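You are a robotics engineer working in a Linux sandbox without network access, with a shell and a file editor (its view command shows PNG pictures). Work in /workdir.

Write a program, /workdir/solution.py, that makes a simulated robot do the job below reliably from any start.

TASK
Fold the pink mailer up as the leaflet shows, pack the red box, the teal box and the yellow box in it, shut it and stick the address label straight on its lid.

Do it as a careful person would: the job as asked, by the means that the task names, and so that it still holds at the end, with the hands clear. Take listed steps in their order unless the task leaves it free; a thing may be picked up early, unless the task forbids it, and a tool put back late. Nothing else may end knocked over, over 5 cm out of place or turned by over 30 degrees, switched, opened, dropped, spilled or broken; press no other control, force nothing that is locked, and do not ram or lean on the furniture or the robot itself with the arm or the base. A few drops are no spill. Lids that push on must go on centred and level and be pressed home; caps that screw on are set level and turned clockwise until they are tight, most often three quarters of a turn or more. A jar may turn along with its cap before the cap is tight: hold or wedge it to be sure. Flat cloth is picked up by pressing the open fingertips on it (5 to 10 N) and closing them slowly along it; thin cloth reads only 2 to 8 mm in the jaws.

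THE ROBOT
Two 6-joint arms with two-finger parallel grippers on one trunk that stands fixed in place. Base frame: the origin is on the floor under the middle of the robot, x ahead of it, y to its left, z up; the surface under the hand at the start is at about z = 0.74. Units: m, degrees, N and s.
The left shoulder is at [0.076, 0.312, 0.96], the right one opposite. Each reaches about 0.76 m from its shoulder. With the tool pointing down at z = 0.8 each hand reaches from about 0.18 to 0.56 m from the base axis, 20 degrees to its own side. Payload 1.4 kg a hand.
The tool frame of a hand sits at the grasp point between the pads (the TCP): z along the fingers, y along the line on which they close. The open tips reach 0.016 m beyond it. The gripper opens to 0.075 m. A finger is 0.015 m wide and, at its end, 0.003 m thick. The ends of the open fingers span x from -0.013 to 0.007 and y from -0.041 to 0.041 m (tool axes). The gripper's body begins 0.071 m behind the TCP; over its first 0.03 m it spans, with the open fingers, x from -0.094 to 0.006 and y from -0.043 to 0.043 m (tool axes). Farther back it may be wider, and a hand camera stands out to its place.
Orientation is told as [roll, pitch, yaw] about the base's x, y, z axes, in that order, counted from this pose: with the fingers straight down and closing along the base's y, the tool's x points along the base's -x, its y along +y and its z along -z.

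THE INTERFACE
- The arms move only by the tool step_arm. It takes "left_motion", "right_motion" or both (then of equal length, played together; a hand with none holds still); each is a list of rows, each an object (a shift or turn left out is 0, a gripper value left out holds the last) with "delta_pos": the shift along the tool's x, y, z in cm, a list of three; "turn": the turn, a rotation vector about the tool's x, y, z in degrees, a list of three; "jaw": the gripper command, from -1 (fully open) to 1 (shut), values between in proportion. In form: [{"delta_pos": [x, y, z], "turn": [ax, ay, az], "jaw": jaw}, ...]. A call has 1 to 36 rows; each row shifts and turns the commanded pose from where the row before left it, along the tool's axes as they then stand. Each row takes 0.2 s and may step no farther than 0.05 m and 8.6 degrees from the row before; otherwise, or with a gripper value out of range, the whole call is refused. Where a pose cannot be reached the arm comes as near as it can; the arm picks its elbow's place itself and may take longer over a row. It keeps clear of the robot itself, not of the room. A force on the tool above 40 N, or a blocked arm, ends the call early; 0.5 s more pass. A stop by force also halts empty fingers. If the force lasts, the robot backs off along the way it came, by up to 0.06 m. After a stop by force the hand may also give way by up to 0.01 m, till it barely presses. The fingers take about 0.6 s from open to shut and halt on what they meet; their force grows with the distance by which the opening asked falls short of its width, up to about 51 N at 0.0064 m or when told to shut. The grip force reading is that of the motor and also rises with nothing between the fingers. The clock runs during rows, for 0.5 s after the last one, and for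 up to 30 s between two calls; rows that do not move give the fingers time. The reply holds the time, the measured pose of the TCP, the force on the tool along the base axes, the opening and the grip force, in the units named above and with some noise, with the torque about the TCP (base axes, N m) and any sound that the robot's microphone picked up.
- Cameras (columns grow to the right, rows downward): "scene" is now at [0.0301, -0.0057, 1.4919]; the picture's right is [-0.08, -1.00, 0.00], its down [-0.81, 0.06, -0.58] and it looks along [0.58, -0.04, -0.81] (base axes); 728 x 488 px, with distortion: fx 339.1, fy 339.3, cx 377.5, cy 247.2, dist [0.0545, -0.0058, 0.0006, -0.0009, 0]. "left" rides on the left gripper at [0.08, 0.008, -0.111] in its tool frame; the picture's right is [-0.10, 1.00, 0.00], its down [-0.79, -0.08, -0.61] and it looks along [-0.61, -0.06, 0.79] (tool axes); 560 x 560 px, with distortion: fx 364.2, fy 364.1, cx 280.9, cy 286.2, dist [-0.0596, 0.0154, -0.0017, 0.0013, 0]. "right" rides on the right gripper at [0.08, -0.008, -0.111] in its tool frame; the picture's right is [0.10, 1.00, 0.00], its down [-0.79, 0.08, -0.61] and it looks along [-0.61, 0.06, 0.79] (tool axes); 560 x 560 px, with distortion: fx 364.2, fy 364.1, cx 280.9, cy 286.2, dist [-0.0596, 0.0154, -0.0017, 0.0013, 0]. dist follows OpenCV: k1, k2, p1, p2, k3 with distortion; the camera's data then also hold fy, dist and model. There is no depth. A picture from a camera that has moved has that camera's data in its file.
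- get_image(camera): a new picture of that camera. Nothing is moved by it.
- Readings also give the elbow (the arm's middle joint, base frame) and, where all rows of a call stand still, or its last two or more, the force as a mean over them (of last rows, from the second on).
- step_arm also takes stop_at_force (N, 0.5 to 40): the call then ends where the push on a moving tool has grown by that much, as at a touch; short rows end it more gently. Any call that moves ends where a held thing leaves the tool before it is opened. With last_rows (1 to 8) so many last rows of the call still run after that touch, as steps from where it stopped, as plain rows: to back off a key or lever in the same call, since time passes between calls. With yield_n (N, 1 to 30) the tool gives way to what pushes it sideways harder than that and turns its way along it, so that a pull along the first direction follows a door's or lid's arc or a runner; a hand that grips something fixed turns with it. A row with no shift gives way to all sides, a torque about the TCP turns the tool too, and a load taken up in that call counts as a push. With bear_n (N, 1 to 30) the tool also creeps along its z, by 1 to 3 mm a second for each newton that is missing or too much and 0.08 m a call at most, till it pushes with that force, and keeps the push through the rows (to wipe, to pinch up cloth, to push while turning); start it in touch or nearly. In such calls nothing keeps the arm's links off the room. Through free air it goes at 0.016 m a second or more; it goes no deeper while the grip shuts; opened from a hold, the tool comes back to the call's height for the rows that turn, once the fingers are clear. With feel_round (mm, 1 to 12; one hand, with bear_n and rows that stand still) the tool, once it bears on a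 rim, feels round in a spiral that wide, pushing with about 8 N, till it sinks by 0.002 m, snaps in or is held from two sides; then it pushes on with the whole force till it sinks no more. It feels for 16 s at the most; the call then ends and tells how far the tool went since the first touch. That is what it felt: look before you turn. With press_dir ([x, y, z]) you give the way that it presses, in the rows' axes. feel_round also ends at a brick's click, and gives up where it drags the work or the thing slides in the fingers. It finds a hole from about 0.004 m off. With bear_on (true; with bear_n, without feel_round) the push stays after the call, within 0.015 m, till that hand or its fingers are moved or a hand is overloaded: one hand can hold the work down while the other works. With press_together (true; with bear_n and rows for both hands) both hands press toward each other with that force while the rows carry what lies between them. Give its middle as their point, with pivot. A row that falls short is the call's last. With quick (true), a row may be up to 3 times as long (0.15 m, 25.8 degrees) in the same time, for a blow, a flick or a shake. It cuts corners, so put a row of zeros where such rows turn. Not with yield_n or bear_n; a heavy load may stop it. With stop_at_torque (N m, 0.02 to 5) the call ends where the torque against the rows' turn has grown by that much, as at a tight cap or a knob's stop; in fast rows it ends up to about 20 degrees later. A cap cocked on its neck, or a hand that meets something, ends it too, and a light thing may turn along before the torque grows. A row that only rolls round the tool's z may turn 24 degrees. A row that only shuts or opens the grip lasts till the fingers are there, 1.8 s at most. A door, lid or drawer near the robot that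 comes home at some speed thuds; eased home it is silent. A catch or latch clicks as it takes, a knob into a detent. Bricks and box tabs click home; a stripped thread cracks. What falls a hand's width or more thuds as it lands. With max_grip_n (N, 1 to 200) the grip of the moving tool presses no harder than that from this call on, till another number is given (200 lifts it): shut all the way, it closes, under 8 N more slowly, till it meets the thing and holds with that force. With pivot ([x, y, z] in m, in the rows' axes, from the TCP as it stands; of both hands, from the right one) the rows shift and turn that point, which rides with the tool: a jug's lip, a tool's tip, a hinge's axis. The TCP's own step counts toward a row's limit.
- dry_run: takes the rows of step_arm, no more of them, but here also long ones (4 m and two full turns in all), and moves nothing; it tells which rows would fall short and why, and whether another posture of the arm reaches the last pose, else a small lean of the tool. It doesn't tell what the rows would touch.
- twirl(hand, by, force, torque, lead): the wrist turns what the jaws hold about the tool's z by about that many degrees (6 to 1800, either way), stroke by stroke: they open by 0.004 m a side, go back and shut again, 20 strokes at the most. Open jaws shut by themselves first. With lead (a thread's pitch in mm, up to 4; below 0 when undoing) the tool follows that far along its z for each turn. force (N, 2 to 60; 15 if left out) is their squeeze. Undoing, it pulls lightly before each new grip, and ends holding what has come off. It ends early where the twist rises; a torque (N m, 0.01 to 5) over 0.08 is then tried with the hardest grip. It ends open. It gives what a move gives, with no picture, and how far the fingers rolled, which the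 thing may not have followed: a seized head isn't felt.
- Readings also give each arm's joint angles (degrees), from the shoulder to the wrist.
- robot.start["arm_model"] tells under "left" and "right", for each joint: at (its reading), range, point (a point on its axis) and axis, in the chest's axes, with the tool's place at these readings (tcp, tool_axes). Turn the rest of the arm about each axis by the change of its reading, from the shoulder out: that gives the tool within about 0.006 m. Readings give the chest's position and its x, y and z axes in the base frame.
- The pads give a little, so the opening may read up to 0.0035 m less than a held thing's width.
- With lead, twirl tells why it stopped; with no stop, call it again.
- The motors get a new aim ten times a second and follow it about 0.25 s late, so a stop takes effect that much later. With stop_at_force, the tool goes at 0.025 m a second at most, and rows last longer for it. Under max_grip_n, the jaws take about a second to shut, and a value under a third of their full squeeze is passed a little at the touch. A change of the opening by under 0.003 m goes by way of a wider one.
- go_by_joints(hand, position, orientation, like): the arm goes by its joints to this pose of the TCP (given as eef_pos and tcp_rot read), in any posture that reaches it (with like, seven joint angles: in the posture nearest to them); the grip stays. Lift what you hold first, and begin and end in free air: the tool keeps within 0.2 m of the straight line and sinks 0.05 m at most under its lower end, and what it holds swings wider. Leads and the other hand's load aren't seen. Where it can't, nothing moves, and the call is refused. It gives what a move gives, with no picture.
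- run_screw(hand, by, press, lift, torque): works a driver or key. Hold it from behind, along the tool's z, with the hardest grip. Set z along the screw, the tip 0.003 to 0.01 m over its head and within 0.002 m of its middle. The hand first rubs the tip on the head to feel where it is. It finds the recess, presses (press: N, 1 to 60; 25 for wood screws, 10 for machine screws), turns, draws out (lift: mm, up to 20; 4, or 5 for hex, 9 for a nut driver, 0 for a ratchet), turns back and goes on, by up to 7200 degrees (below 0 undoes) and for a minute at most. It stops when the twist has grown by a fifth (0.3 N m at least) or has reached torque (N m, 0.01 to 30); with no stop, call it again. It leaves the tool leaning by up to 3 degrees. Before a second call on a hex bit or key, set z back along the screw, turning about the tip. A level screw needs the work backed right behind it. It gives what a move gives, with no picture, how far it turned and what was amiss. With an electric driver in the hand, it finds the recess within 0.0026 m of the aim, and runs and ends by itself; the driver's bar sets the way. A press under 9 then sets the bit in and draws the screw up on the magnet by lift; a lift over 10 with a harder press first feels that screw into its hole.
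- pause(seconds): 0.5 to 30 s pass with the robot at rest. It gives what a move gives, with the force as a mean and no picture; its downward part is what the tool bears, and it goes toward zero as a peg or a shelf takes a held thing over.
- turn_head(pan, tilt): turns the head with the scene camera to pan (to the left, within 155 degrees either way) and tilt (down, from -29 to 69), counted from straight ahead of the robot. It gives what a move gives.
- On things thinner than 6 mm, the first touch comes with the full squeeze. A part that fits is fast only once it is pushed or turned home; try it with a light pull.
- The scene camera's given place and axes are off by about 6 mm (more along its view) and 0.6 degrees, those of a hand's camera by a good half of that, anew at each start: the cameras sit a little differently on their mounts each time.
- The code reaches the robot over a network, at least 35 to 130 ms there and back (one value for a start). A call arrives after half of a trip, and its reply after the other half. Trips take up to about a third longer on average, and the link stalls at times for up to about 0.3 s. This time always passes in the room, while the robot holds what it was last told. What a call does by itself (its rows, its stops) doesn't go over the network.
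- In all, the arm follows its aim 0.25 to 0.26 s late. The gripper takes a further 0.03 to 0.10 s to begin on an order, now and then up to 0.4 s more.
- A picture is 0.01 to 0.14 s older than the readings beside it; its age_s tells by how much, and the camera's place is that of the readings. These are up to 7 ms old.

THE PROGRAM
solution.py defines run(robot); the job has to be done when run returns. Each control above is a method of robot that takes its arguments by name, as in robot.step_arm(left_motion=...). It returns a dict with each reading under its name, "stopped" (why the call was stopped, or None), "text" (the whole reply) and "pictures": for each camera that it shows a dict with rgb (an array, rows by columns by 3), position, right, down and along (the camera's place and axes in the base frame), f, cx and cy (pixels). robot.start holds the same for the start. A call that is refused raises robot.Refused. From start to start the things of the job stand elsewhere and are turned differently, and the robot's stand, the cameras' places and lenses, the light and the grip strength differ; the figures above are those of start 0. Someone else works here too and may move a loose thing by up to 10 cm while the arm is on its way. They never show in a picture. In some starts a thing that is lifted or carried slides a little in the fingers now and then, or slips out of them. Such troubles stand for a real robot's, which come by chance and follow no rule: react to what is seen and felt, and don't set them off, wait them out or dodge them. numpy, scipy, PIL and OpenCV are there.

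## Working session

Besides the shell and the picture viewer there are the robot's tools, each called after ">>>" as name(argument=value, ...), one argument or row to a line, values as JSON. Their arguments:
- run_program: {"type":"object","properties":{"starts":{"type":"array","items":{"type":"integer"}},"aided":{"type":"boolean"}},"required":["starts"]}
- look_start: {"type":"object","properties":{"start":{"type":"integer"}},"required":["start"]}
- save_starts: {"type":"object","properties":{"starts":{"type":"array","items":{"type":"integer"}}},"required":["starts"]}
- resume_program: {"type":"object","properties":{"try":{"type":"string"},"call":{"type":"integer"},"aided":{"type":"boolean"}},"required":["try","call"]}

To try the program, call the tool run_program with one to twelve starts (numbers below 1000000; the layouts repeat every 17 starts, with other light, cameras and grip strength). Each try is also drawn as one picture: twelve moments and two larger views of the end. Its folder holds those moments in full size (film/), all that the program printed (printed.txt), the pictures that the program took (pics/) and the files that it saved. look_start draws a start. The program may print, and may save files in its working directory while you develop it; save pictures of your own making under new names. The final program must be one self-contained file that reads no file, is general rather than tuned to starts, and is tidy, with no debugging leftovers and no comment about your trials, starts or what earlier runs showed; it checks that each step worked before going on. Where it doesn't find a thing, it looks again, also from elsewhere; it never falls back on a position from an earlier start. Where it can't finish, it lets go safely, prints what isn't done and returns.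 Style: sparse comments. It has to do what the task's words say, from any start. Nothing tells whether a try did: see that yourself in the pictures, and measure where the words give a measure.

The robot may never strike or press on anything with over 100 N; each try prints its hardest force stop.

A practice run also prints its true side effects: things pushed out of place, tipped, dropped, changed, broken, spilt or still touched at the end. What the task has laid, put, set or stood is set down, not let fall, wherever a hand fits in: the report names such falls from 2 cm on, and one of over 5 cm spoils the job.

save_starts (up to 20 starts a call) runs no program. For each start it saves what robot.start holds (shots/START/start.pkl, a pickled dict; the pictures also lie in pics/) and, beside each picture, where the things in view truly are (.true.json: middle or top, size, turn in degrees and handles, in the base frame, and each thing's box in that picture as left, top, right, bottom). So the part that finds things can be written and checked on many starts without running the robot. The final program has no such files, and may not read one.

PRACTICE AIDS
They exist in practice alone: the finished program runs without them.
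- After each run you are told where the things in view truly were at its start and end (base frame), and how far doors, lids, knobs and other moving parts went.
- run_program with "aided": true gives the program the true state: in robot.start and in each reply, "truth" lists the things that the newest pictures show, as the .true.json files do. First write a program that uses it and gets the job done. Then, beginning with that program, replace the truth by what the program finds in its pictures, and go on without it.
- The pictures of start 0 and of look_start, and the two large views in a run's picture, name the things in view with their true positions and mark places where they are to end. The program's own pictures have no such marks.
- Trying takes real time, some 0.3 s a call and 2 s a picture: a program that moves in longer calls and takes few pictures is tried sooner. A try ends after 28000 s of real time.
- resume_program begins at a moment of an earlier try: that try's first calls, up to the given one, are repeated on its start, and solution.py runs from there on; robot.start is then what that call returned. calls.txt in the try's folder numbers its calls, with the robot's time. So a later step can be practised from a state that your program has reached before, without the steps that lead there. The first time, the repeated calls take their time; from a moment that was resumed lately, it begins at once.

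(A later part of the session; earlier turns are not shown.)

```bash
cd /workdir; cp body_main.py body.py; wc -l src/*.py body.py dbg.py; cat mk; cat body.py; cat src/a_kin.py src/b_model.py
```

```text
  175 src/a_kin.py
   82 src/b_model.py
  174 src/c_vis.py
  191 src/d_rig.py
   75 src/e_cal.py
  228 src/f_plan.py
  173 src/g_move.py
  143 src/h_fold.py
  113 src/i_side.py
  199 src/j_pack.py
  101 src/k_shut.py
  129 src/l_label.py
   60 src/m_run.py
    5 body.py
   67 dbg.py
 1915 total
#!/bin/sh
cd /workdir; cat src/*.py dbg.py body.py > solution.py
if [ -n "$1" ]; then python3 - "$1" <<'P'
import glob,pickle,sys
d=glob.glob(f'runs/{sys.argv[1]}*/state.pkl')[0]; raw=open(d,'rb').read(); open('solution.py','a').write(f'STATE={raw!r}\n')
calls=[l.split() for l in open(d.replace('state.pkl','calls.txt'))]
print(d.split('/')[1], {pickle.loads(v)[0]: max([int(c[0]) for c in calls if float(c[1])<t+0.05 and c[3]!='get_image'] or [0]) for t,v in pickle.loads(raw).items()})
P
fi; python3 lint.py; date +%T
GIVE_UP = 7
def run(robot):
    rig = Rig(robot); restore(rig)
    left = work(rig)
    print('LEFT', left[:1], angles(), goods() if 'teal' in rig.done else '')
import re
from collections import Counter
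from contextlib import suppress
from itertools import islice, product, zip_longest

import cv2
import numpy as np
from scipy.optimize import least_squares
from scipy.spatial import ConvexHull, cKDTree
from scipy.spatial.transform import Rotation as Rot

TABLE = 0.74
X, Y, Z = np.eye(3)
DOWN = np.diag([-1.0, 1.0, -1.0])
TIP = np.array([0.0, 0.0, 0.016])
WRIST = np.array([0.044, 0.0, 0.1662])
UPPER, FORE, KNEE, LINK = 0.264, np.hypot(0.245, 0.06), np.arctan2(0.06, 0.245), 0.0741
LOW = np.array([-148, -88, 2, -88, 2, -118.0])
HIGH = np.array([173, 118, 175, 88, 178, 118.0])
STIFF = np.array([80, 80, 80, 10, 10, 10.0])
LAG = np.array([0.23, 0.85, 0.6, 0.52, 0.53, 0.47])
# errors of an arm: joint zeros, shift, sag, tilt of its foot, shift and turn of its camera
ARM_ERROR = np.array([2.5] * 6 + [0.02] * 3 + [0.6] * 3 + [0.6] * 2 + [0.004] * 3 + [0.4] * 3)


class Trouble(Exception):
    pass


class Stop(Trouble):
    pass


class Hopeless(Trouble):
    pass


def turn(axis, deg=1.0):
    return cv2.Rodrigues(np.array(axis, float) * np.radians(deg))[0]


def turn_of(R):
    return Rot.from_matrix(R).as_rotvec(degrees=True)


def unit(deg):
    a = np.radians(deg)
    return np.stack([np.cos(a), np.sin(a), 0 * a], -1)


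def bearing(v):
    return np.degrees(np.arctan2(v[..., 1], v[..., 0]))


def dot(a, b):
    return (a * b).sum(-1)


def wrap(deg):
    return (deg + 180) % 360 - 180


def norm(v):
    return np.linalg.norm(v, axis=-1)


def tool(heading, lean_x=0.0, lean_y=0.0, nod=0.0):
    """Fingers down, heel towards `heading`; the wrist leans towards x and y, and by `nod` to the camera's side."""
    return turn([-lean_y, lean_x, 0]) @ turn(Z, heading) @ DOWN @ turn(Y, -nod)


def shoulder(side):
    return np.array([0.06, 0.3 * side, 0.96])


def chain(side, q):
    """Pose of the TCP and the places of the joints (side: 1 left, -1 right)."""
    a, b, c, d, e, f = np.radians(q)
    u = unit(-side * q[0])
    n = np.array([-u[1], u[0], 0.0])
    fore = b + c - np.pi / 2
    pitch = fore + d
    joints = [shoulder(side) + 0.02 * u]
    for length, slope in ((UPPER, b - np.pi / 2), (FORE, fore - KNEE), (LINK, pitch)):
        joints.append(joints[-1] + length * (np.cos(slope) * u - np.sin(slope) * Z))
    back = -np.sin(pitch) * u - np.cos(pitch) * Z
    z = np.sin(e) * (np.cos(pitch) * u - np.sin(pitch) * Z) - side * np.cos(e) * n
    x = np.cos(f) * back - side * np.sin(f) * np.cross(z, back)
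    R = np.array([x, np.cross(z, x), z]).T
    return joints[3] + R @ WRIST, R, np.array(joints)


def solve(side, p, R):
    """Joint angles for poses of the TCP, and the mm by which the arm could stretch farther."""
    w = p - R @ WRIST - shoulder(side)
    a = bearing(w)
    u = unit(a)
    x, z = R[..., 0], R[..., 2]
    swing = np.arcsin(np.clip(dot(z, unit(a + 90)), -1, 1))
    pitch = np.arctan2(-z[..., 2], dot(z, u))
    r, h = dot(w, u) - 0.02 - LINK * np.cos(pitch), w[..., 2] + LINK * np.sin(pitch)
    d = np.hypot(r, h)
    b = np.pi / 2 - np.arctan2(h, r) - np.arccos(np.clip((UPPER ** 2 + d * d - FORE ** 2) / (2 * UPPER * d), -1, 1))
    fore = KNEE - np.arctan2(h - UPPER * np.cos(b), r - UPPER * np.sin(b))
    back = -np.sin(pitch)[..., None] * u - np.cos(pitch)[..., None] * Z
    roll = np.arctan2(dot(x, np.cross(z, back)), dot(x, back))
    q = np.stack([np.radians(-side * a), b, np.pi / 2 + fore - b, pitch - fore, np.pi / 2 + side * swing, -side * roll], -1)
    return np.degrees(q), (UPPER + FORE - 0.012 - d) * 1000


def sag(side, q, error):
    joints = chain(side, q)[2]
    return error[:6] + np.r_[0, error[9:12] * ((joints[3] - joints[:3]) @ unit(-side * q[0])) / 0.3, 0, 0]


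def true_pose(side, q, error):
    p, R, _ = chain(side, q + sag(side, q, error))
    tilt = turn([*error[12:14], 0])
    return shoulder(side) + tilt @ (p - shoulder(side)) + error[6:9], tilt @ R


def true_joints(side, p, R, error):
    tilt = turn([*error[12:14], 0]).T
    q = solve(side, shoulder(side) + tilt @ (p - error[6:9] - shoulder(side)), tilt @ R)[0]
    return q - sag(side, q, error)


def corners(xs, ys, zs):
    return np.array([[x, y, z] for x in xs for y in ys for z in zs], float)


def rod(a, b, r):
    return np.vstack([p + r * np.vstack([np.eye(3), -np.eye(3), corners(*[(-0.58, 0.58)] * 3)]) for p in (a, b)])


def hand_parts(width):
    """Convex pieces in the tool frame: finger ends, finger roots, body, then motor and camera."""
    profile = [(0.0, 0.007, 0.0025), (0.026, 0.028, 0.006), (0.045, 0.052, 0.014), (0.064, 0.094, 0.022), (0.087, 0.094, 0.022)]
    parts = [np.vstack([corners((-x, 0.007), (s * width / 2, s * (width / 2 + t)), (0.016 - h,)) for h, x, t in piece])
             for piece in (profile[:2], profile[1:3], profile[2:]) for s in (1, -1)]
    return parts + [corners((-0.094, 0.006), (-0.043, 0.043), (-0.071, -0.101)),
                    rod([-0.044, 0, -0.11], [-0.044, 0, -0.17], 0.032),
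                    rod([0.087, 0, -0.12], [0.087, 0, -0.122], 0.02), rod([0.08, 0, -0.125], [-0.02, 0, -0.125], 0.007)]


# balls that fill an arm, in mm: three along the forearm, three at the wrist, then the hand from its motor to its tip
LIMB = np.array([(-165, 45, 45), (-91, 29, 43), (-19, 8, 47), (-61, 5, 49), (-3, 1, 36), (-2, 63, 39)]) / 1000
HAND = np.array([(-43, 0, -171, 34), (-43, 0, -135, 28), (90, 0, -136, 18), (30, 0, -140, 12), (-75, 0, -98, 24), (-12, 0, -100, 24), (-82, 50, -75, 15),
                 (-82, -50, -75, 15), (-30, 35, -80, 18), (-30, -35, -80, 18), (-22, 0, -48, 30), (-10, 0, -26, 19), (-2, 0, -6, 8)]) / 1000
RADII = np.r_[LIMB[:, 2], HAND[:, 3]]


def balls(side, tips, axes):
    q = np.radians(solve(side, tips - axes @ TIP, axes)[0])
    u = unit(-side * np.degrees(q[..., :1]))
    fore = q[..., 1:2] + q[..., 2:3] - np.pi / 2
    slope = np.repeat(np.concatenate([fore - KNEE, fore + q[..., 3:4]], -1), 3, -1)[..., None]
    along, across = np.cos(slope) * u - np.sin(slope) * Z, np.sin(slope) * u + np.cos(slope) * Z
    ends = (tips - axes @ (TIP + WRIST))[..., None, :] - along[..., 3:4, :] * np.repeat([LINK, 0], 3)[:, None]
    return np.concatenate([ends + along * LIMB[:, :1] + across * LIMB[:, 1:2], HAND[:, :3] @ np.swapaxes(axes, -1, -2) + tips[..., None, :]], -2)


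def off_trunk(C):
    """The least gap between an arm's balls and the platform or the arms' feet."""
    x, y, z = np.moveaxis(C, -1, 0)
    platform = np.hypot(np.maximum(x - 0.165, 0), np.maximum(z - 0.862, 0))
    foot = norm(np.maximum(np.stack([x - 0.105, abs(abs(y) - 0.3) - 0.053, z - 1.005], -1), 0))
    return (np.minimum(platform, foot) - RADII).min(-1)


def between(A, B, count=None):
    """The least gap between the balls of the two arms."""
    A, B, r = A[..., :count, :], B[..., :count, :], RADII[:count]
    squares = dot(A, A)[..., None] + dot(B, B)[..., None, :] - 2 * A @ np.swapaxes(B, -1, -2)
    return (np.sqrt(abs(squares)) - r - r[:, None]).min((-1, -2))


def rect(u0, u1, v0, v1):
    return [(u0, v0), (u1, v0), (u1, v1), (u0, v1)]


def mirrored(half):
    return half + [(u, -v) for u, v in half[::-1]]


def blank():
    """name: parent, a point of the crease, its direction, outline; mm, u towards the lid, v to the left."""
    panels = {
        'base': (None, (0, 0), (0, 1), rect(-56, 56, -90.7, 90.7)),
        'front': ('base', (-56, 0), (0, 1), mirrored([(-56, 88.5), (-117.5, 88.5), (-117.5, 10), (-110, 7), (-107, 1)])),
        'back': ('base', (56, 0), (0, -1), rect(56, 118, -88.5, 88.5)),
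        'lid': ('back', (118, 0), (0, -1), rect(118, 227.3, -82.7, 82.7)),
        'flap': ('lid', (227.3, 0), (0, -1), mirrored([(227.3, 78), (265, 78), (274, 75.5), (281, 69), (283.5, 60)]))}
    ear = [(57.5, 88.5), (115.5, 88.5), (115.5, 108), (111, 120), (100, 138.6), (57.5, 138.6)]
    wing = [(120, 82.7), (222, 82.7), (203, 136), (165, 136), (149, 126), (136, 113.5), (124.5, 99)]
    for n, s in (('L', 1), ('R', -1)):
        for name, parent, v, shape in (
                ('front ear', 'front', 88.5, [(-u, v) for u, v in ear]), ('back ear', 'back', 88.5, ear),
                ('outer', 'base', 90.7, rect(-57, 57, 90.7, 152.3)), ('top', n + 'outer', 152.3, rect(-54, 54, 152.3, 157)),
                ('inner', n + 'top', 157, [(-53.6, 157), (53.6, 157), (50.8, 217), (-50.8, 217)]), ('wing', 'lid', 82.7, wing)):
            panels[n + name] = (parent, (0, s * v), (s, 0), [(u, s * w) for u, w in shape])
    return panels


PANELS = blank()
NAMES = list(PANELS)
HOME = {'x': 0, 'y': 0, 'a': 0}
SIDES = {1: 'L', -1: 'R'}


def rim_samples():
    out = []
    for i, (_, _, _, shape) in enumerate(PANELS.values()):
        shape = np.array(shape, float)
        for a, b in zip(shape, np.roll(shape, -1, 0)):
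            n = int(norm(b - a) / 5)
            out += [[i, *(a + (b - a) * (k + 0.5) / n), 0, *((b - a) / norm(b - a)), 0] for k in range(n)]
    out = np.array(out)
    return out[:, 0].astype(int), out[:, 1:4] / 1000, out[:, 4:]


RIM_PANEL, RIM, RIM_DIR = rim_samples()


def frames(state):
    """Pose of each panel; state holds x, y, a (the way to the lid) and the angles of the creases."""
    out = {'base': (turn(Z, state['a']), np.array([state['x'], state['y'], TABLE + 0.0008]))}
    for name in NAMES[1:]:
        parent, at, axis, _ = PANELS[name]
        R, t = out[parent]
        if state.get(name):
            Q, at = turn([*axis, 0], state[name]), np.array([*at, 0]) / 1000
            R, t = R @ Q, t + R @ (at - Q @ at)
        out[name] = (R, t)
    return out


def outlines(state):
    return [np.array(PANELS[name][3]) / 1000 @ R[:, :2].T + t for name, (R, t) in frames(state).items()]


def spot(state, name, u, v):
    """Where a point of a panel is, in mm from the middle of the base."""
    R, t = frames({**state, **HOME})[name]
    return R @ [u, v, 0] + (t - TABLE * Z) * 1000


def rim(state):
    R, t = (np.array(x)[RIM_PANEL] for x in zip(*frames(state).values()))
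    return np.einsum('nij,nj->ni', R, RIM) + t, np.einsum('nij,nj->ni', R, RIM_DIR)


def surface(state, names=NAMES):
    """Points all over the panels."""
    k = np.linspace(0, 1, 6)[:, None, None]
    P = rim(state)[0]
    return np.vstack([(P[RIM_PANEL == i][::2] * k + P[RIM_PANEL == i].mean(0) * (1 - k)).reshape(-1, 3) for i in map(NAMES.index, names)])
```

```bash
cd /workdir; cat src/c_vis.py
```

```text
class View:
    """A picture with the pose of its camera. An error e shifts that by e[:3] and turns it by e[3:]."""

    def __init__(self, pic):
        self.rgb = pic['rgb']
        self.K = np.array([[pic['f'], 0, pic['cx']], [0, pic.get('fy', pic['f']), pic['cy']], [0, 0, 1.0]])
        self.D = np.array(pic.get('dist', [0] * 5), float)
        self.R = Rot.from_matrix(np.array([pic['right'], pic['down'], pic['along']], float).T).as_matrix()
        self.p = np.array(pic['position'], float)
        self.pivot = np.zeros(3)
        self.log = np.log(cv2.GaussianBlur(self.rgb.astype(np.float32), (0, 0), 0.7) + 3)
        self.red = self.log[..., 0] - self.log[..., 1]
        self.hidden = np.zeros(self.red.shape, np.uint8)

    def moved(self, e):
        if e is None:
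            return self.p, self.R
        Q = turn(e[3:])
        return self.p + self.pivot - Q @ self.pivot + e[:3], Q @ self.R

    def project(self, P, e=None):
        p, R = self.moved(e)
        C = (np.reshape(P, (-1, 3)) - p) @ R
        x, y = (C[:, :2] / np.maximum(C[:, 2:], 0.01)).T
        r = np.minimum(x * x + y * y, 2.2)
        k1, k2, p1, p2, k3 = self.D
        bent = np.c_[x * k + 2 * p1 * x * y + p2 * (r + 2 * x * x), y * k + p1 * (r + 2 * y * y) + 2 * p2 * x * y]
        return (bent * self.K[[0, 1], [0, 1]] + self.K[:2, 2]).reshape(np.shape(P)[:-1] + (2,))

    def onto(self, uv, z):
        flat = cv2.undistortPoints(np.array(uv, float).reshape(-1, 1, 2), self.K, self.D).reshape(-1, 2)
        rays = np.c_[flat, np.ones(len(flat))] @ self.R.T
        return self.p + rays * ((z - self.p[2]) / rays[:, 2])[:, None]

    @staticmethod
    def sample(img, uv):
        uv = np.asarray(uv, np.float32)
        grid = uv[:, None] if uv.ndim == 2 else uv
        out = cv2.remap(img, grid[..., 0], grid[..., 1], cv2.INTER_LINEAR, borderMode=cv2.BORDER_REPLICATE)
        return out.reshape(uv.shape[:-1] + img.shape[2:])

    def open_at(self, uv):
        h, w = self.red.shape
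        return (uv > 2).all(-1) & (uv < [w - 3, h - 3]).all(-1) & (self.sample(self.hidden, uv) == 0)

    def fill(self, polygons, e=None):
        mask = np.zeros(self.red.shape, np.uint8)
        for P in polygons:
            P = np.linspace(P, np.roll(P, -1, 0), 5, endpoint=False).transpose(1, 0, 2).reshape(-1, 3)
            cv2.fillPoly(mask, [np.round(np.clip(self.project(P, e), -4000, 4000) * 8).astype(np.int32)], 255, shift=3)
        return mask

    def hide(self, parts):
        for P in parts:
            P = P[(P - self.p) @ self.R[:, 2] > 0.02]
            if len(P) > 2:
                cv2.fillConvexPoly(self.hidden, cv2.convexHull(np.clip(self.project(P), -4000, 4000).astype(np.int32)), 255)
        self.hidden = cv2.dilate(self.hidden, np.ones((7, 7), np.uint8))


def silhouette(view, state, e=None):
    """Rim points of the mailer that should stand out against the room: index, pixel, outward normal."""
    P, along = rim(state)
    uv = view.project(P, e)
    n = (view.project(P + along * 0.001, e) - uv)[:, ::-1] * [1, -1]
    n /= norm(n)[:, None] + 1e-9
    mask = view.fill(outlines(state), e)
    ahead, behind = (np.max([view.sample(mask, uv + n * s * k) for k in (2.5, 5)], 0) > 127 for s in (1, -1))
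    n[ahead] *= -1
    i = np.flatnonzero((ahead != behind) & view.open_at(uv) & ((P - view.p) @ view.R[:, 2] > 0.03))
    return i, uv[i], n[i]


def find_edges(view, uv, n, reach):
    """How far along n the picture goes from pink to something bright that is not pink."""
    t = np.arange(-reach - 3, reach + 4.0)
    line = uv[:, None] + n[:, None] * t[:, None]
    red, light, seen = view.sample(view.red, line), view.sample(view.log[..., 0], line), view.open_at(line)
    slope = red[:, 2:-4] - red[:, 4:-2]
    gain = light[:, 6:] - light[:, :-6]
    least = np.where(light[:, 6:] > np.log(250), 0.06, 0.11)
    ok = (red[:, :-6] - red[:, 6:] > least) & (gain > -0.3) & (gain < 0.9) & seen[:, 6:] & seen[:, :-6]
    score = np.where(ok, slope, 0) * np.exp(-0.8 * (t[3:-3] / reach) ** 2)
    r, k = np.arange(len(uv)), score.argmax(1)
    a, b, c = (slope[r, np.clip(k + d, 0, 2 * reach)] for d in (-1, 0, 1))
    return k - reach + np.clip((a - c) / (2 * np.minimum(a - 2 * b + c, -1e-6)), -0.5, 0.5), score[r, k] > 0.006


class Fit:
    """Fits the values named in `free` (name: how far it may be off) and the camera's error to the silhouette."""

    def __init__(self, view, state, free, camera, reaches=(24, 16, 10, 6, 4)):
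        self.start, self.keys = dict(state), list(free)
        self.scale = np.array(list(free.values()) + [camera[0]] * 3 + [camera[1]] * 3)
        self.state, self.e, self.count, self.share = dict(state), np.zeros(6), 0, 0.0
        x = np.zeros(len(self.scale))
        for reach in reaches:
            i, uv, n = silhouette(view, *self.unpack(x))
            if len(i) < 15:
                return
            d, ok = find_edges(view, uv, n, reach)
            if ok.sum() < 15:
                return
            i, n, goal = i[ok], n[ok], (uv + n * d[:, None])[ok]

            def miss(x):
                state, e = self.unpack(x)
                return ((view.project(rim(state)[0][i], e) - goal) * n).sum(1)
            r = miss(x)
            J = np.array([miss(x + 0.01 * u) - r for u in np.eye(len(x))]).T / 0.01
            step = np.zeros(len(x))
            for part in (0.5, 0.3, 0.2, 0.2):
                soft = max(part * reach, 1.5)
                w = (1 + ((r + J @ step) / soft) ** 2) ** -2 / (1.5 + 0.4 * soft) ** 2
                info = J.T @ (J * w[:, None])
                step = -np.linalg.solve(info + np.eye(len(x)), J.T @ (w * r) + x)
            x = x + step
        self.state, self.e = self.unpack(x)
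        self.info = info / np.outer(self.scale, self.scale)
        self.spread = dict(zip(self.keys, np.sqrt(np.diag(np.linalg.inv(info + np.eye(len(x))))) * self.scale))
        self.edges = i, goal, n, miss(x)
        self.count = (abs(self.edges[3]) < 2).sum()
        self.share = self.count / len(ok)

    def unpack(self, x):
        x = x * self.scale
        return {**self.start, **{k: self.start.get(k, 0) + d for k, d in zip(self.keys, x)}}, x[-6:]


CELL = 0.004
GRID = np.stack(np.meshgrid(np.arange(0.0, 0.9, CELL), np.arange(-0.8, 0.7, CELL), [TABLE], indexing='ij'), -1)[:, :, 0]


def table_colour(view):
    uv = view.project(GRID[70:140, 70:290])
    colours = view.sample(view.log, uv)[view.open_at(uv)]
    bright = colours[colours[:, 1] > np.percentile(colours[:, 1], 90) - 0.25]
    red = bright[:, 0] - bright[:, 1]
    return np.median(bright[red < np.percentile(red, 15) + 0.06], 0)


def pinkness(view):
    """1 where the picture shows the mailer's pink, -1 where it does not, 0 where the robot is in the way."""
    r, g, b = np.moveaxis(view.log - table_colour(view), -1, 0)
    pink = (r - g > 0.13) & (r - g < 0.45) & (r > -0.75) & (b - g > -0.12) & (b - g < 0.45 * (r - g) + 0.03)
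    return (np.where(pink, 1, -1) * (view.hidden == 0)).astype(np.float32)


def locate(view, state, angles, radius):
    """Slides the mailer's silhouette over the pink of a scene picture, to within `radius` of its last place."""
    uv = view.project(GRID)
    votes = np.maximum(view.sample(pinkness(view), uv), -0.7) * view.open_at(uv)
    pad = int(radius / CELL)
    votes = cv2.copyMakeBorder(votes, pad, pad, pad, pad, cv2.BORDER_CONSTANT, value=0)
    best = (-np.inf, state)
    for a in angles:
        shape = (view.sample(view.fill(outlines({**state, 'a': a})), uv) / 255).astype(np.float32)
        _, score, _, (j, i) = cv2.minMaxLoc(cv2.matchTemplate(votes, shape, cv2.TM_CCORR))
        if score > best[0]:
            best = (score, {**state, 'x': state['x'] + (i - pad) * CELL, 'y': state['y'] + (j - pad) * CELL, 'a': wrap(a)})
    return best[1]


def unfold(view, state, free):
    """Tries the creases that may be far off one by one, for the silhouette that covers the pink best."""
    votes, start = pinkness(view), state
    for name in 2 * [name for name in NAMES if name in free and (free[name] >= 6 or 'ear' in name)]:
        offs = np.linspace(-4, 4, 17)
        tries = [{**state, name: start[name] + max(free[name], 14 * ('ear' in name)) * k} for k in offs]
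        state = tries[np.argmax([votes[view.fill(outlines(s)) > 0].sum() for s in tries] - 3 * offs ** 2)]
    return state
```

```bash
cd /workdir; cat src/d_rig.py src/e_cal.py
```

```text
OPEN, SHUT = 0.075, 0.0


class Arm:
    """Turns true poses of a point of the hand into rows, allowing for the arm's errors and its joints' friction."""

    def __init__(self, name, reply):
        self.name, self.side = name, 1 if name == 'left' else -1
        self.error, self.lag, self.bias, self.point = np.zeros(20), LAG.copy(), np.zeros(6), TIP
        self.read(reply)
        self.opening, self.load = self.width, 0
        self.sync()

    def read(self, reply):
        self.raw = np.array(reply[self.name + '_eef_pos']), Rot.from_euler('xyz', reply[self.name + '_tcp_rot'], degrees=True).as_matrix() @ DOWN
        self.q = solve(self.side, *self.raw)[0]
        self.width = reply[self.name + '_grip_width']
        self.force = np.array(reply[self.name + '_wrist_force'])

    def sync(self):
        """After a stop the commanded pose is not known, and is inferred from where the arm rests."""
        self.want, self.lead, self.push, self.lost = self.q, np.zeros(6), np.zeros(3), True
        self.sent = chain(self.side, self.q - self.bias)[:2]

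    def learn(self):
        if self.lost:
            self.sent = chain(self.side, self.q + self.lead * self.lag - self.bias)[:2]
        else:
            self.bias = np.clip(self.bias + self.q - self.want, -3, 3)
        self.want, self.lost = self.q, False

    def pose(self, q=None):
        p, R = true_pose(self.side, self.q if q is None else q, self.error)
        return p + R @ self.point, R

    def aim(self):
        return self.pose(self.want)

    def room(self, tip, R):
        """Degrees (or mm of stretch) by which the arm stays within its range at these poses of its tip."""
        q, stretch = solve(self.side, tip - R @ TIP - self.error[6:9], R)
        q = q - self.error[:6]
        return np.minimum(np.minimum(q - LOW, HIGH - q).min(-1), stretch + 5)

    def steps(self, path, speed, spin):
        """path: (place, axes, opening, push in N), None for what stays; gives the same for each row."""
        last, out = (*self.aim(), self.opening, self.push), []
        for point in path:
            p0, R0, w0, f0 = last
            p, R, w, f = last = [old if new is None else new for old, new in zip_longest(last, point)]
            by = turn_of(R0.T @ R)
            n = int(max(1, np.ceil(max(norm(p - p0) / speed, norm(by) / spin, norm((f - f0) * [4, 4, 1]) / 50) / 0.2 - 1e-3)))
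            out += [(p0 + (p - p0) * k, R0 @ turn(by, k), w0 + (w - w0) * k, f0 + (f - f0) * k) for k in np.arange(1, n + 1) / n]
        return out

    def give(self, q, push):
        if not push.any():
            return 0
        lever = np.array([self.pose(q + d)[0] for d in 0.1 * np.eye(6)]) - self.pose(q)[0]
        return np.degrees(lever / np.radians(0.1) @ push / STIFF)

    def row(self, p, R, opening, push):
        q = np.clip(true_joints(self.side, p - R @ self.point, R, self.error), LOW + 1, HIGH - 1)
        self.lead = np.clip(self.lead + (q - self.want) / 0.1, -1, 1)
        self.want, self.opening, self.push = q, opening, push
        p, R, _ = chain(self.side, np.clip(q + self.give(q, push) + self.lead * self.lag - self.bias, LOW + 0.5, HIGH - 0.5))
        p0, R0 = self.sent
        shift, by = R0.T @ (p - p0), turn_of(R0.T @ R)
        k = 1 / max(1, norm(shift) / 0.0495, norm(by) / 8.5)
        self.sent = p0 + R0 @ shift * k, R0 @ turn(by, k)
        return {'delta_pos': (shift * k * 100).tolist(), 'turn': (by * k).tolist(), 'jaw': float(np.clip(1 - 2 * opening / OPEN, -1, 1))}

    def parts(self):
        p, R = true_pose(self.side, self.q, self.error)
        j = chain(self.side, self.q)[2]
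        return [P @ R.T + p for P in hand_parts(self.width)] + [rod(j[2], j[3], 0.045), rod(j[1] + 0.05 * Z, j[2], 0.042), rod(j[0], j[1], 0.055)]

    def camera(self, q, mount, error):
        p, R = true_pose(self.side, q, error)
        return p + R @ (mount[0] + error[14:17]), R @ turn(error[17:]) @ mount[1]


class Rig:
    def __init__(self, robot):
        self.robot = robot
        self.left, self.right = self.arms = Arm('left', robot.start), Arm('right', robot.start)
        self.scene_error = np.zeros(6)
        self.mailer = {**dict.fromkeys(NAMES[1:], 0), 'x': 0.4, 'y': -0.1, 'a': 0.0}
        self.table = Table(0.19, [])
        self.clicks, self.whites = 0, {}
        self.loose, self.shapes, self.done, self.carried = set(), [], set(), None
        self.tries, self.chance = 0, np.random.RandomState(0)

    def whim(self, *shape):
        """Noise for choices, so that a step that has failed is done otherwise the next time."""
        return self.chance.uniform(0, 2 * self.tries, shape)

    def expect(self, *shapes):
        """The angles that some creases may have when the mailer is next looked over, the likeliest first."""
        self.shapes = shapes
        self.loose.update(*shapes)

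    def fix(self, angles):
        self.mailer.update(angles)
        self.loose -= set(angles)

    def call(self, name, **args):
        reply = getattr(self.robot, name)(**args)
        for arm in self.arms if name != 'get_image' else ():
            arm.read(reply)
        self.clicks += sum(line.count('click') for line in reply['text'].split('\n') if line.startswith('heard'))
        return reply

    def other(self, arm):
        return self.left if arm is self.right else self.right

    def move(self, paths, speed=0.15, spin=30, wait=0, free=False, point=TIP, **options):
        """paths: arm -> path. With free, the hands end touching nothing, and what they miss their aim by is learnt."""
        for arm in paths:
            arm.point = point
        steps = {arm: arm.steps(path, speed, spin) for arm, path in paths.items()}
        count = max(map(len, steps.values())) + wait
        first = 0
        while first < count:
            rows = {arm.name + '_motion': [arm.row(*s[min(k, len(s) - 1)]) for k in range(first, min(first + 36, count))] for arm, s in steps.items()}
            reply = self.call('step_arm', **rows, **options)
            why, text = reply['stopped'] or '', reply['text']
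            short = {name: float(by) for name, by in re.findall(r'(\w+) hand out of reach.*?short by ([\d.]+)', text)}
            cut = [arm for arm in self.arms if why and (arm in steps or f'({arm.name} hand)' in text) or short.get(arm.name, 0) > 0.012]
            for arm in self.arms:
                arm.lost |= arm.name in short
            for arm in cut:
                arm.sync()
            if cut and 'left the tool' not in why:
                raise Stop(why or 'a pose was out of reach')
            first += max(1, int(re.search(r'in row (\d+)|$', text)[1] or 1)) if cut else 36
        for arm in steps if free else ():
            arm.learn()

    def view(self, arm=None):
        name = arm.name if arm else 'scene'
        view = View(self.call('get_image', camera=name)['pictures'][name])
        if arm:
            p, R = arm.raw
            view.mount = R.T @ (view.p - p), R.T @ view.R
            view.p, view.R = arm.camera(arm.q, view.mount, arm.error)
            view.pivot = arm.pose()[0] - view.p
            view.hide(arm.parts()[:7] + self.other(arm).parts())
        else:
            view.p, view.R = view.moved(self.scene_error)
            view.hide(self.left.parts() + self.right.parts())
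        view.white = self.whites.get(name)
        return view


class Frame:
    """One hand at a point of the mailer, or of another thing. Places are in mm; x is turned by `way`, y is mirrored if `flip` is -1."""

    def __init__(self, rig, arm, u=0, v=0, way=0, flip=1, thing=None):
        self.rig, self.arm, self.flip, self.thing = rig, arm, flip, thing
        self.at, self.way = np.array([u, v, 0]) / 1000, turn(Z, way)
        self.mirror = np.array([1, flip, 1])

    def pose(self, m=None):
        m = m or self.thing or self.rig.mailer
        Q = turn(Z, m['a'])
        return np.array([m['x'], m['y'], TABLE]) + Q @ self.at, Q @ self.way

    def path(self, points, m=None):
        """points: (x, y, z[, hand, as axes or as for tool()[, opening[, push]]]), None for what stays."""
        origin, axes = self.pose(m)
        out = []
        for x, y, z, hand, opening, push in ((*p, None, None, None)[:6] for p in points):
            R = None if hand is None else axes @ ((tool(*hand) if isinstance(hand, tuple) else hand) * np.outer(self.mirror, self.mirror))
            out.append((origin + axes @ (self.mirror * [x, y, z]) / 1000, R, opening, push and axes @ (self.mirror * push)))
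        return out

    def local(self, p):
        origin, axes = self.pose()
        return (p - origin) @ axes * self.mirror * 1000

    def tip(self):
        return self.local(self.arm.pose()[0])

    def go(self, *points, **options):
        return self.rig.move({self.arm: self.path(points)}, **options)

    def reach(self, point):
        travel(self.rig, {self.arm: self.path([point])[0]})


FLAT = {'x': 0.02, 'y': 0.02, 'a': 5}


def find_blank(rig):
    view = rig.view()
    fit = Fit(view, locate(view, rig.mailer, range(0, 360, 6), 0.3), FLAT, (0.006, 0.5), (10, 6, 4, 4))
    if fit.share < 0.7 or fit.count < 100:
        raise Trouble('the flat mailer was not found')
    view.p, view.R = view.moved(fit.e)
    rig.mailer, rig.scene_error, rig.table = fit.state, rig.scene_error + fit.e, survey(view, fit.state)
    rig.whites['scene'] = table_colour(view)


def lookouts(rig, arm, view):
    """Varied poses from which the hand's camera sees much of the blank's outline."""
    chance = np.random.RandomState(0)
    edge = rim(rig.mailer)[0][silhouette(rig.view(), rig.mailer)[0]]
    inward = bearing(edge.mean(0) - shoulder(arm.side))
    out = []
    for heading, back, aside in ((0, 10, 0), (45, 0, 25), (85, 15, 0), (70, 40, -10), (0, 40, 15), (-70, 35, 10), (-85, 5, 0), (-45, 10, -30), (0, 5, -20)):
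        R = turn(Z, inward) @ tool(heading, -back, aside)
        best = (40, None)
        for tip in chance.uniform([0.28, -0.2, 0.82], [0.52, 0.2, 0.86], (150, 3)) + [0, rig.mailer['y'], 0]:
            body = np.vstack(hand_parts(0)) @ R.T + tip - R @ TIP
            if body[:, 0].max() > 0.6 or body[:, 0].min() < 0.2 or arm.room(tip, R) < 10 or tip[1] * arm.side < -0.2:
                continue
            view.p, view.R = tip + R @ (view.mount[0] - TIP), R @ view.mount[1]
            near = edge[((edge - view.p) @ view.R[:, 2] > 0.05) & (norm(edge - view.p) < 0.4)]
            near = near[view.open_at(view.project(near))] if len(near) else near
            if len(near) > 40:
                score = len(near) * np.linalg.svd(near - near.mean(0))[1][1] ** 0.5 * chance.uniform(1, 1.3)
                best = max(best, (score, tip), key=lambda b: b[0])
        if best[1] is not None:
            out.append((best[1], R))
    return out


def fit_arm(arm, seen):
    def misses(x):
        out = [x]
        for q, mount, pivot, p, R, weight in seen:
            mp, mR = arm.camera(q, mount, x * ARM_ERROR)
            r = weight @ np.r_[mp + mR @ pivot - p - R @ pivot, turn_of(mR @ R.T)]
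            out.append(r / (1 + r @ r / 25) ** 0.4)
        return np.concatenate(out)
    return least_squares(misses, arm.error / ARM_ERROR, max_nfev=12).x * ARM_ERROR


def calibrate(rig, arm):
    """Finds the arm's errors by looking at the flat blank from several sides."""
    seen, slips, whites = [], [], []
    for tip, R in lookouts(rig, arm, rig.view(arm)):
        try:
            rig.move({arm: [(tip, R, SHUT)]}, speed=0.18, spin=35)
        except Stop:
            continue
        slips.append((arm.lead, arm.q - arm.want))
        view = rig.view(arm)
        reaches = (24, 16, 10, 6, 4) if len(seen) > 2 else (64, 48, 36, 24, 16, 10, 6, 4)
        fit = Fit(view, rig.mailer, {}, (0.012, 4) if len(seen) < 3 else (0.006, 1.5), reaches)
        if fit.share > 0.7 and fit.count > 50:
            noise = np.linalg.inv(fit.info + np.diag([1e3] * 3 + [0.01] * 3)) + np.diag([0.0008] * 3 + [0.15] * 3) ** 2
            seen.append((arm.q, view.mount, view.pivot @ view.R, *view.moved(fit.e), np.linalg.inv(np.linalg.cholesky(noise))))
            arm.error = fit_arm(arm, seen)
            whites.append(table_colour(view))
    if len(seen) < 5:
        raise Trouble(f'the {arm.name} arm could not be calibrated')
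    rig.whites[arm.name] = np.median(whites, 0)
    lead, miss = np.array(slips).transpose(1, 0, 2)
    spread = lead - lead.mean(0)
    arm.lag = arm.lag - (spread * miss).sum(0) / ((spread ** 2).sum(0) + 2)
    note('cal', arm.name, len(seen))
    park(rig, arm)
```

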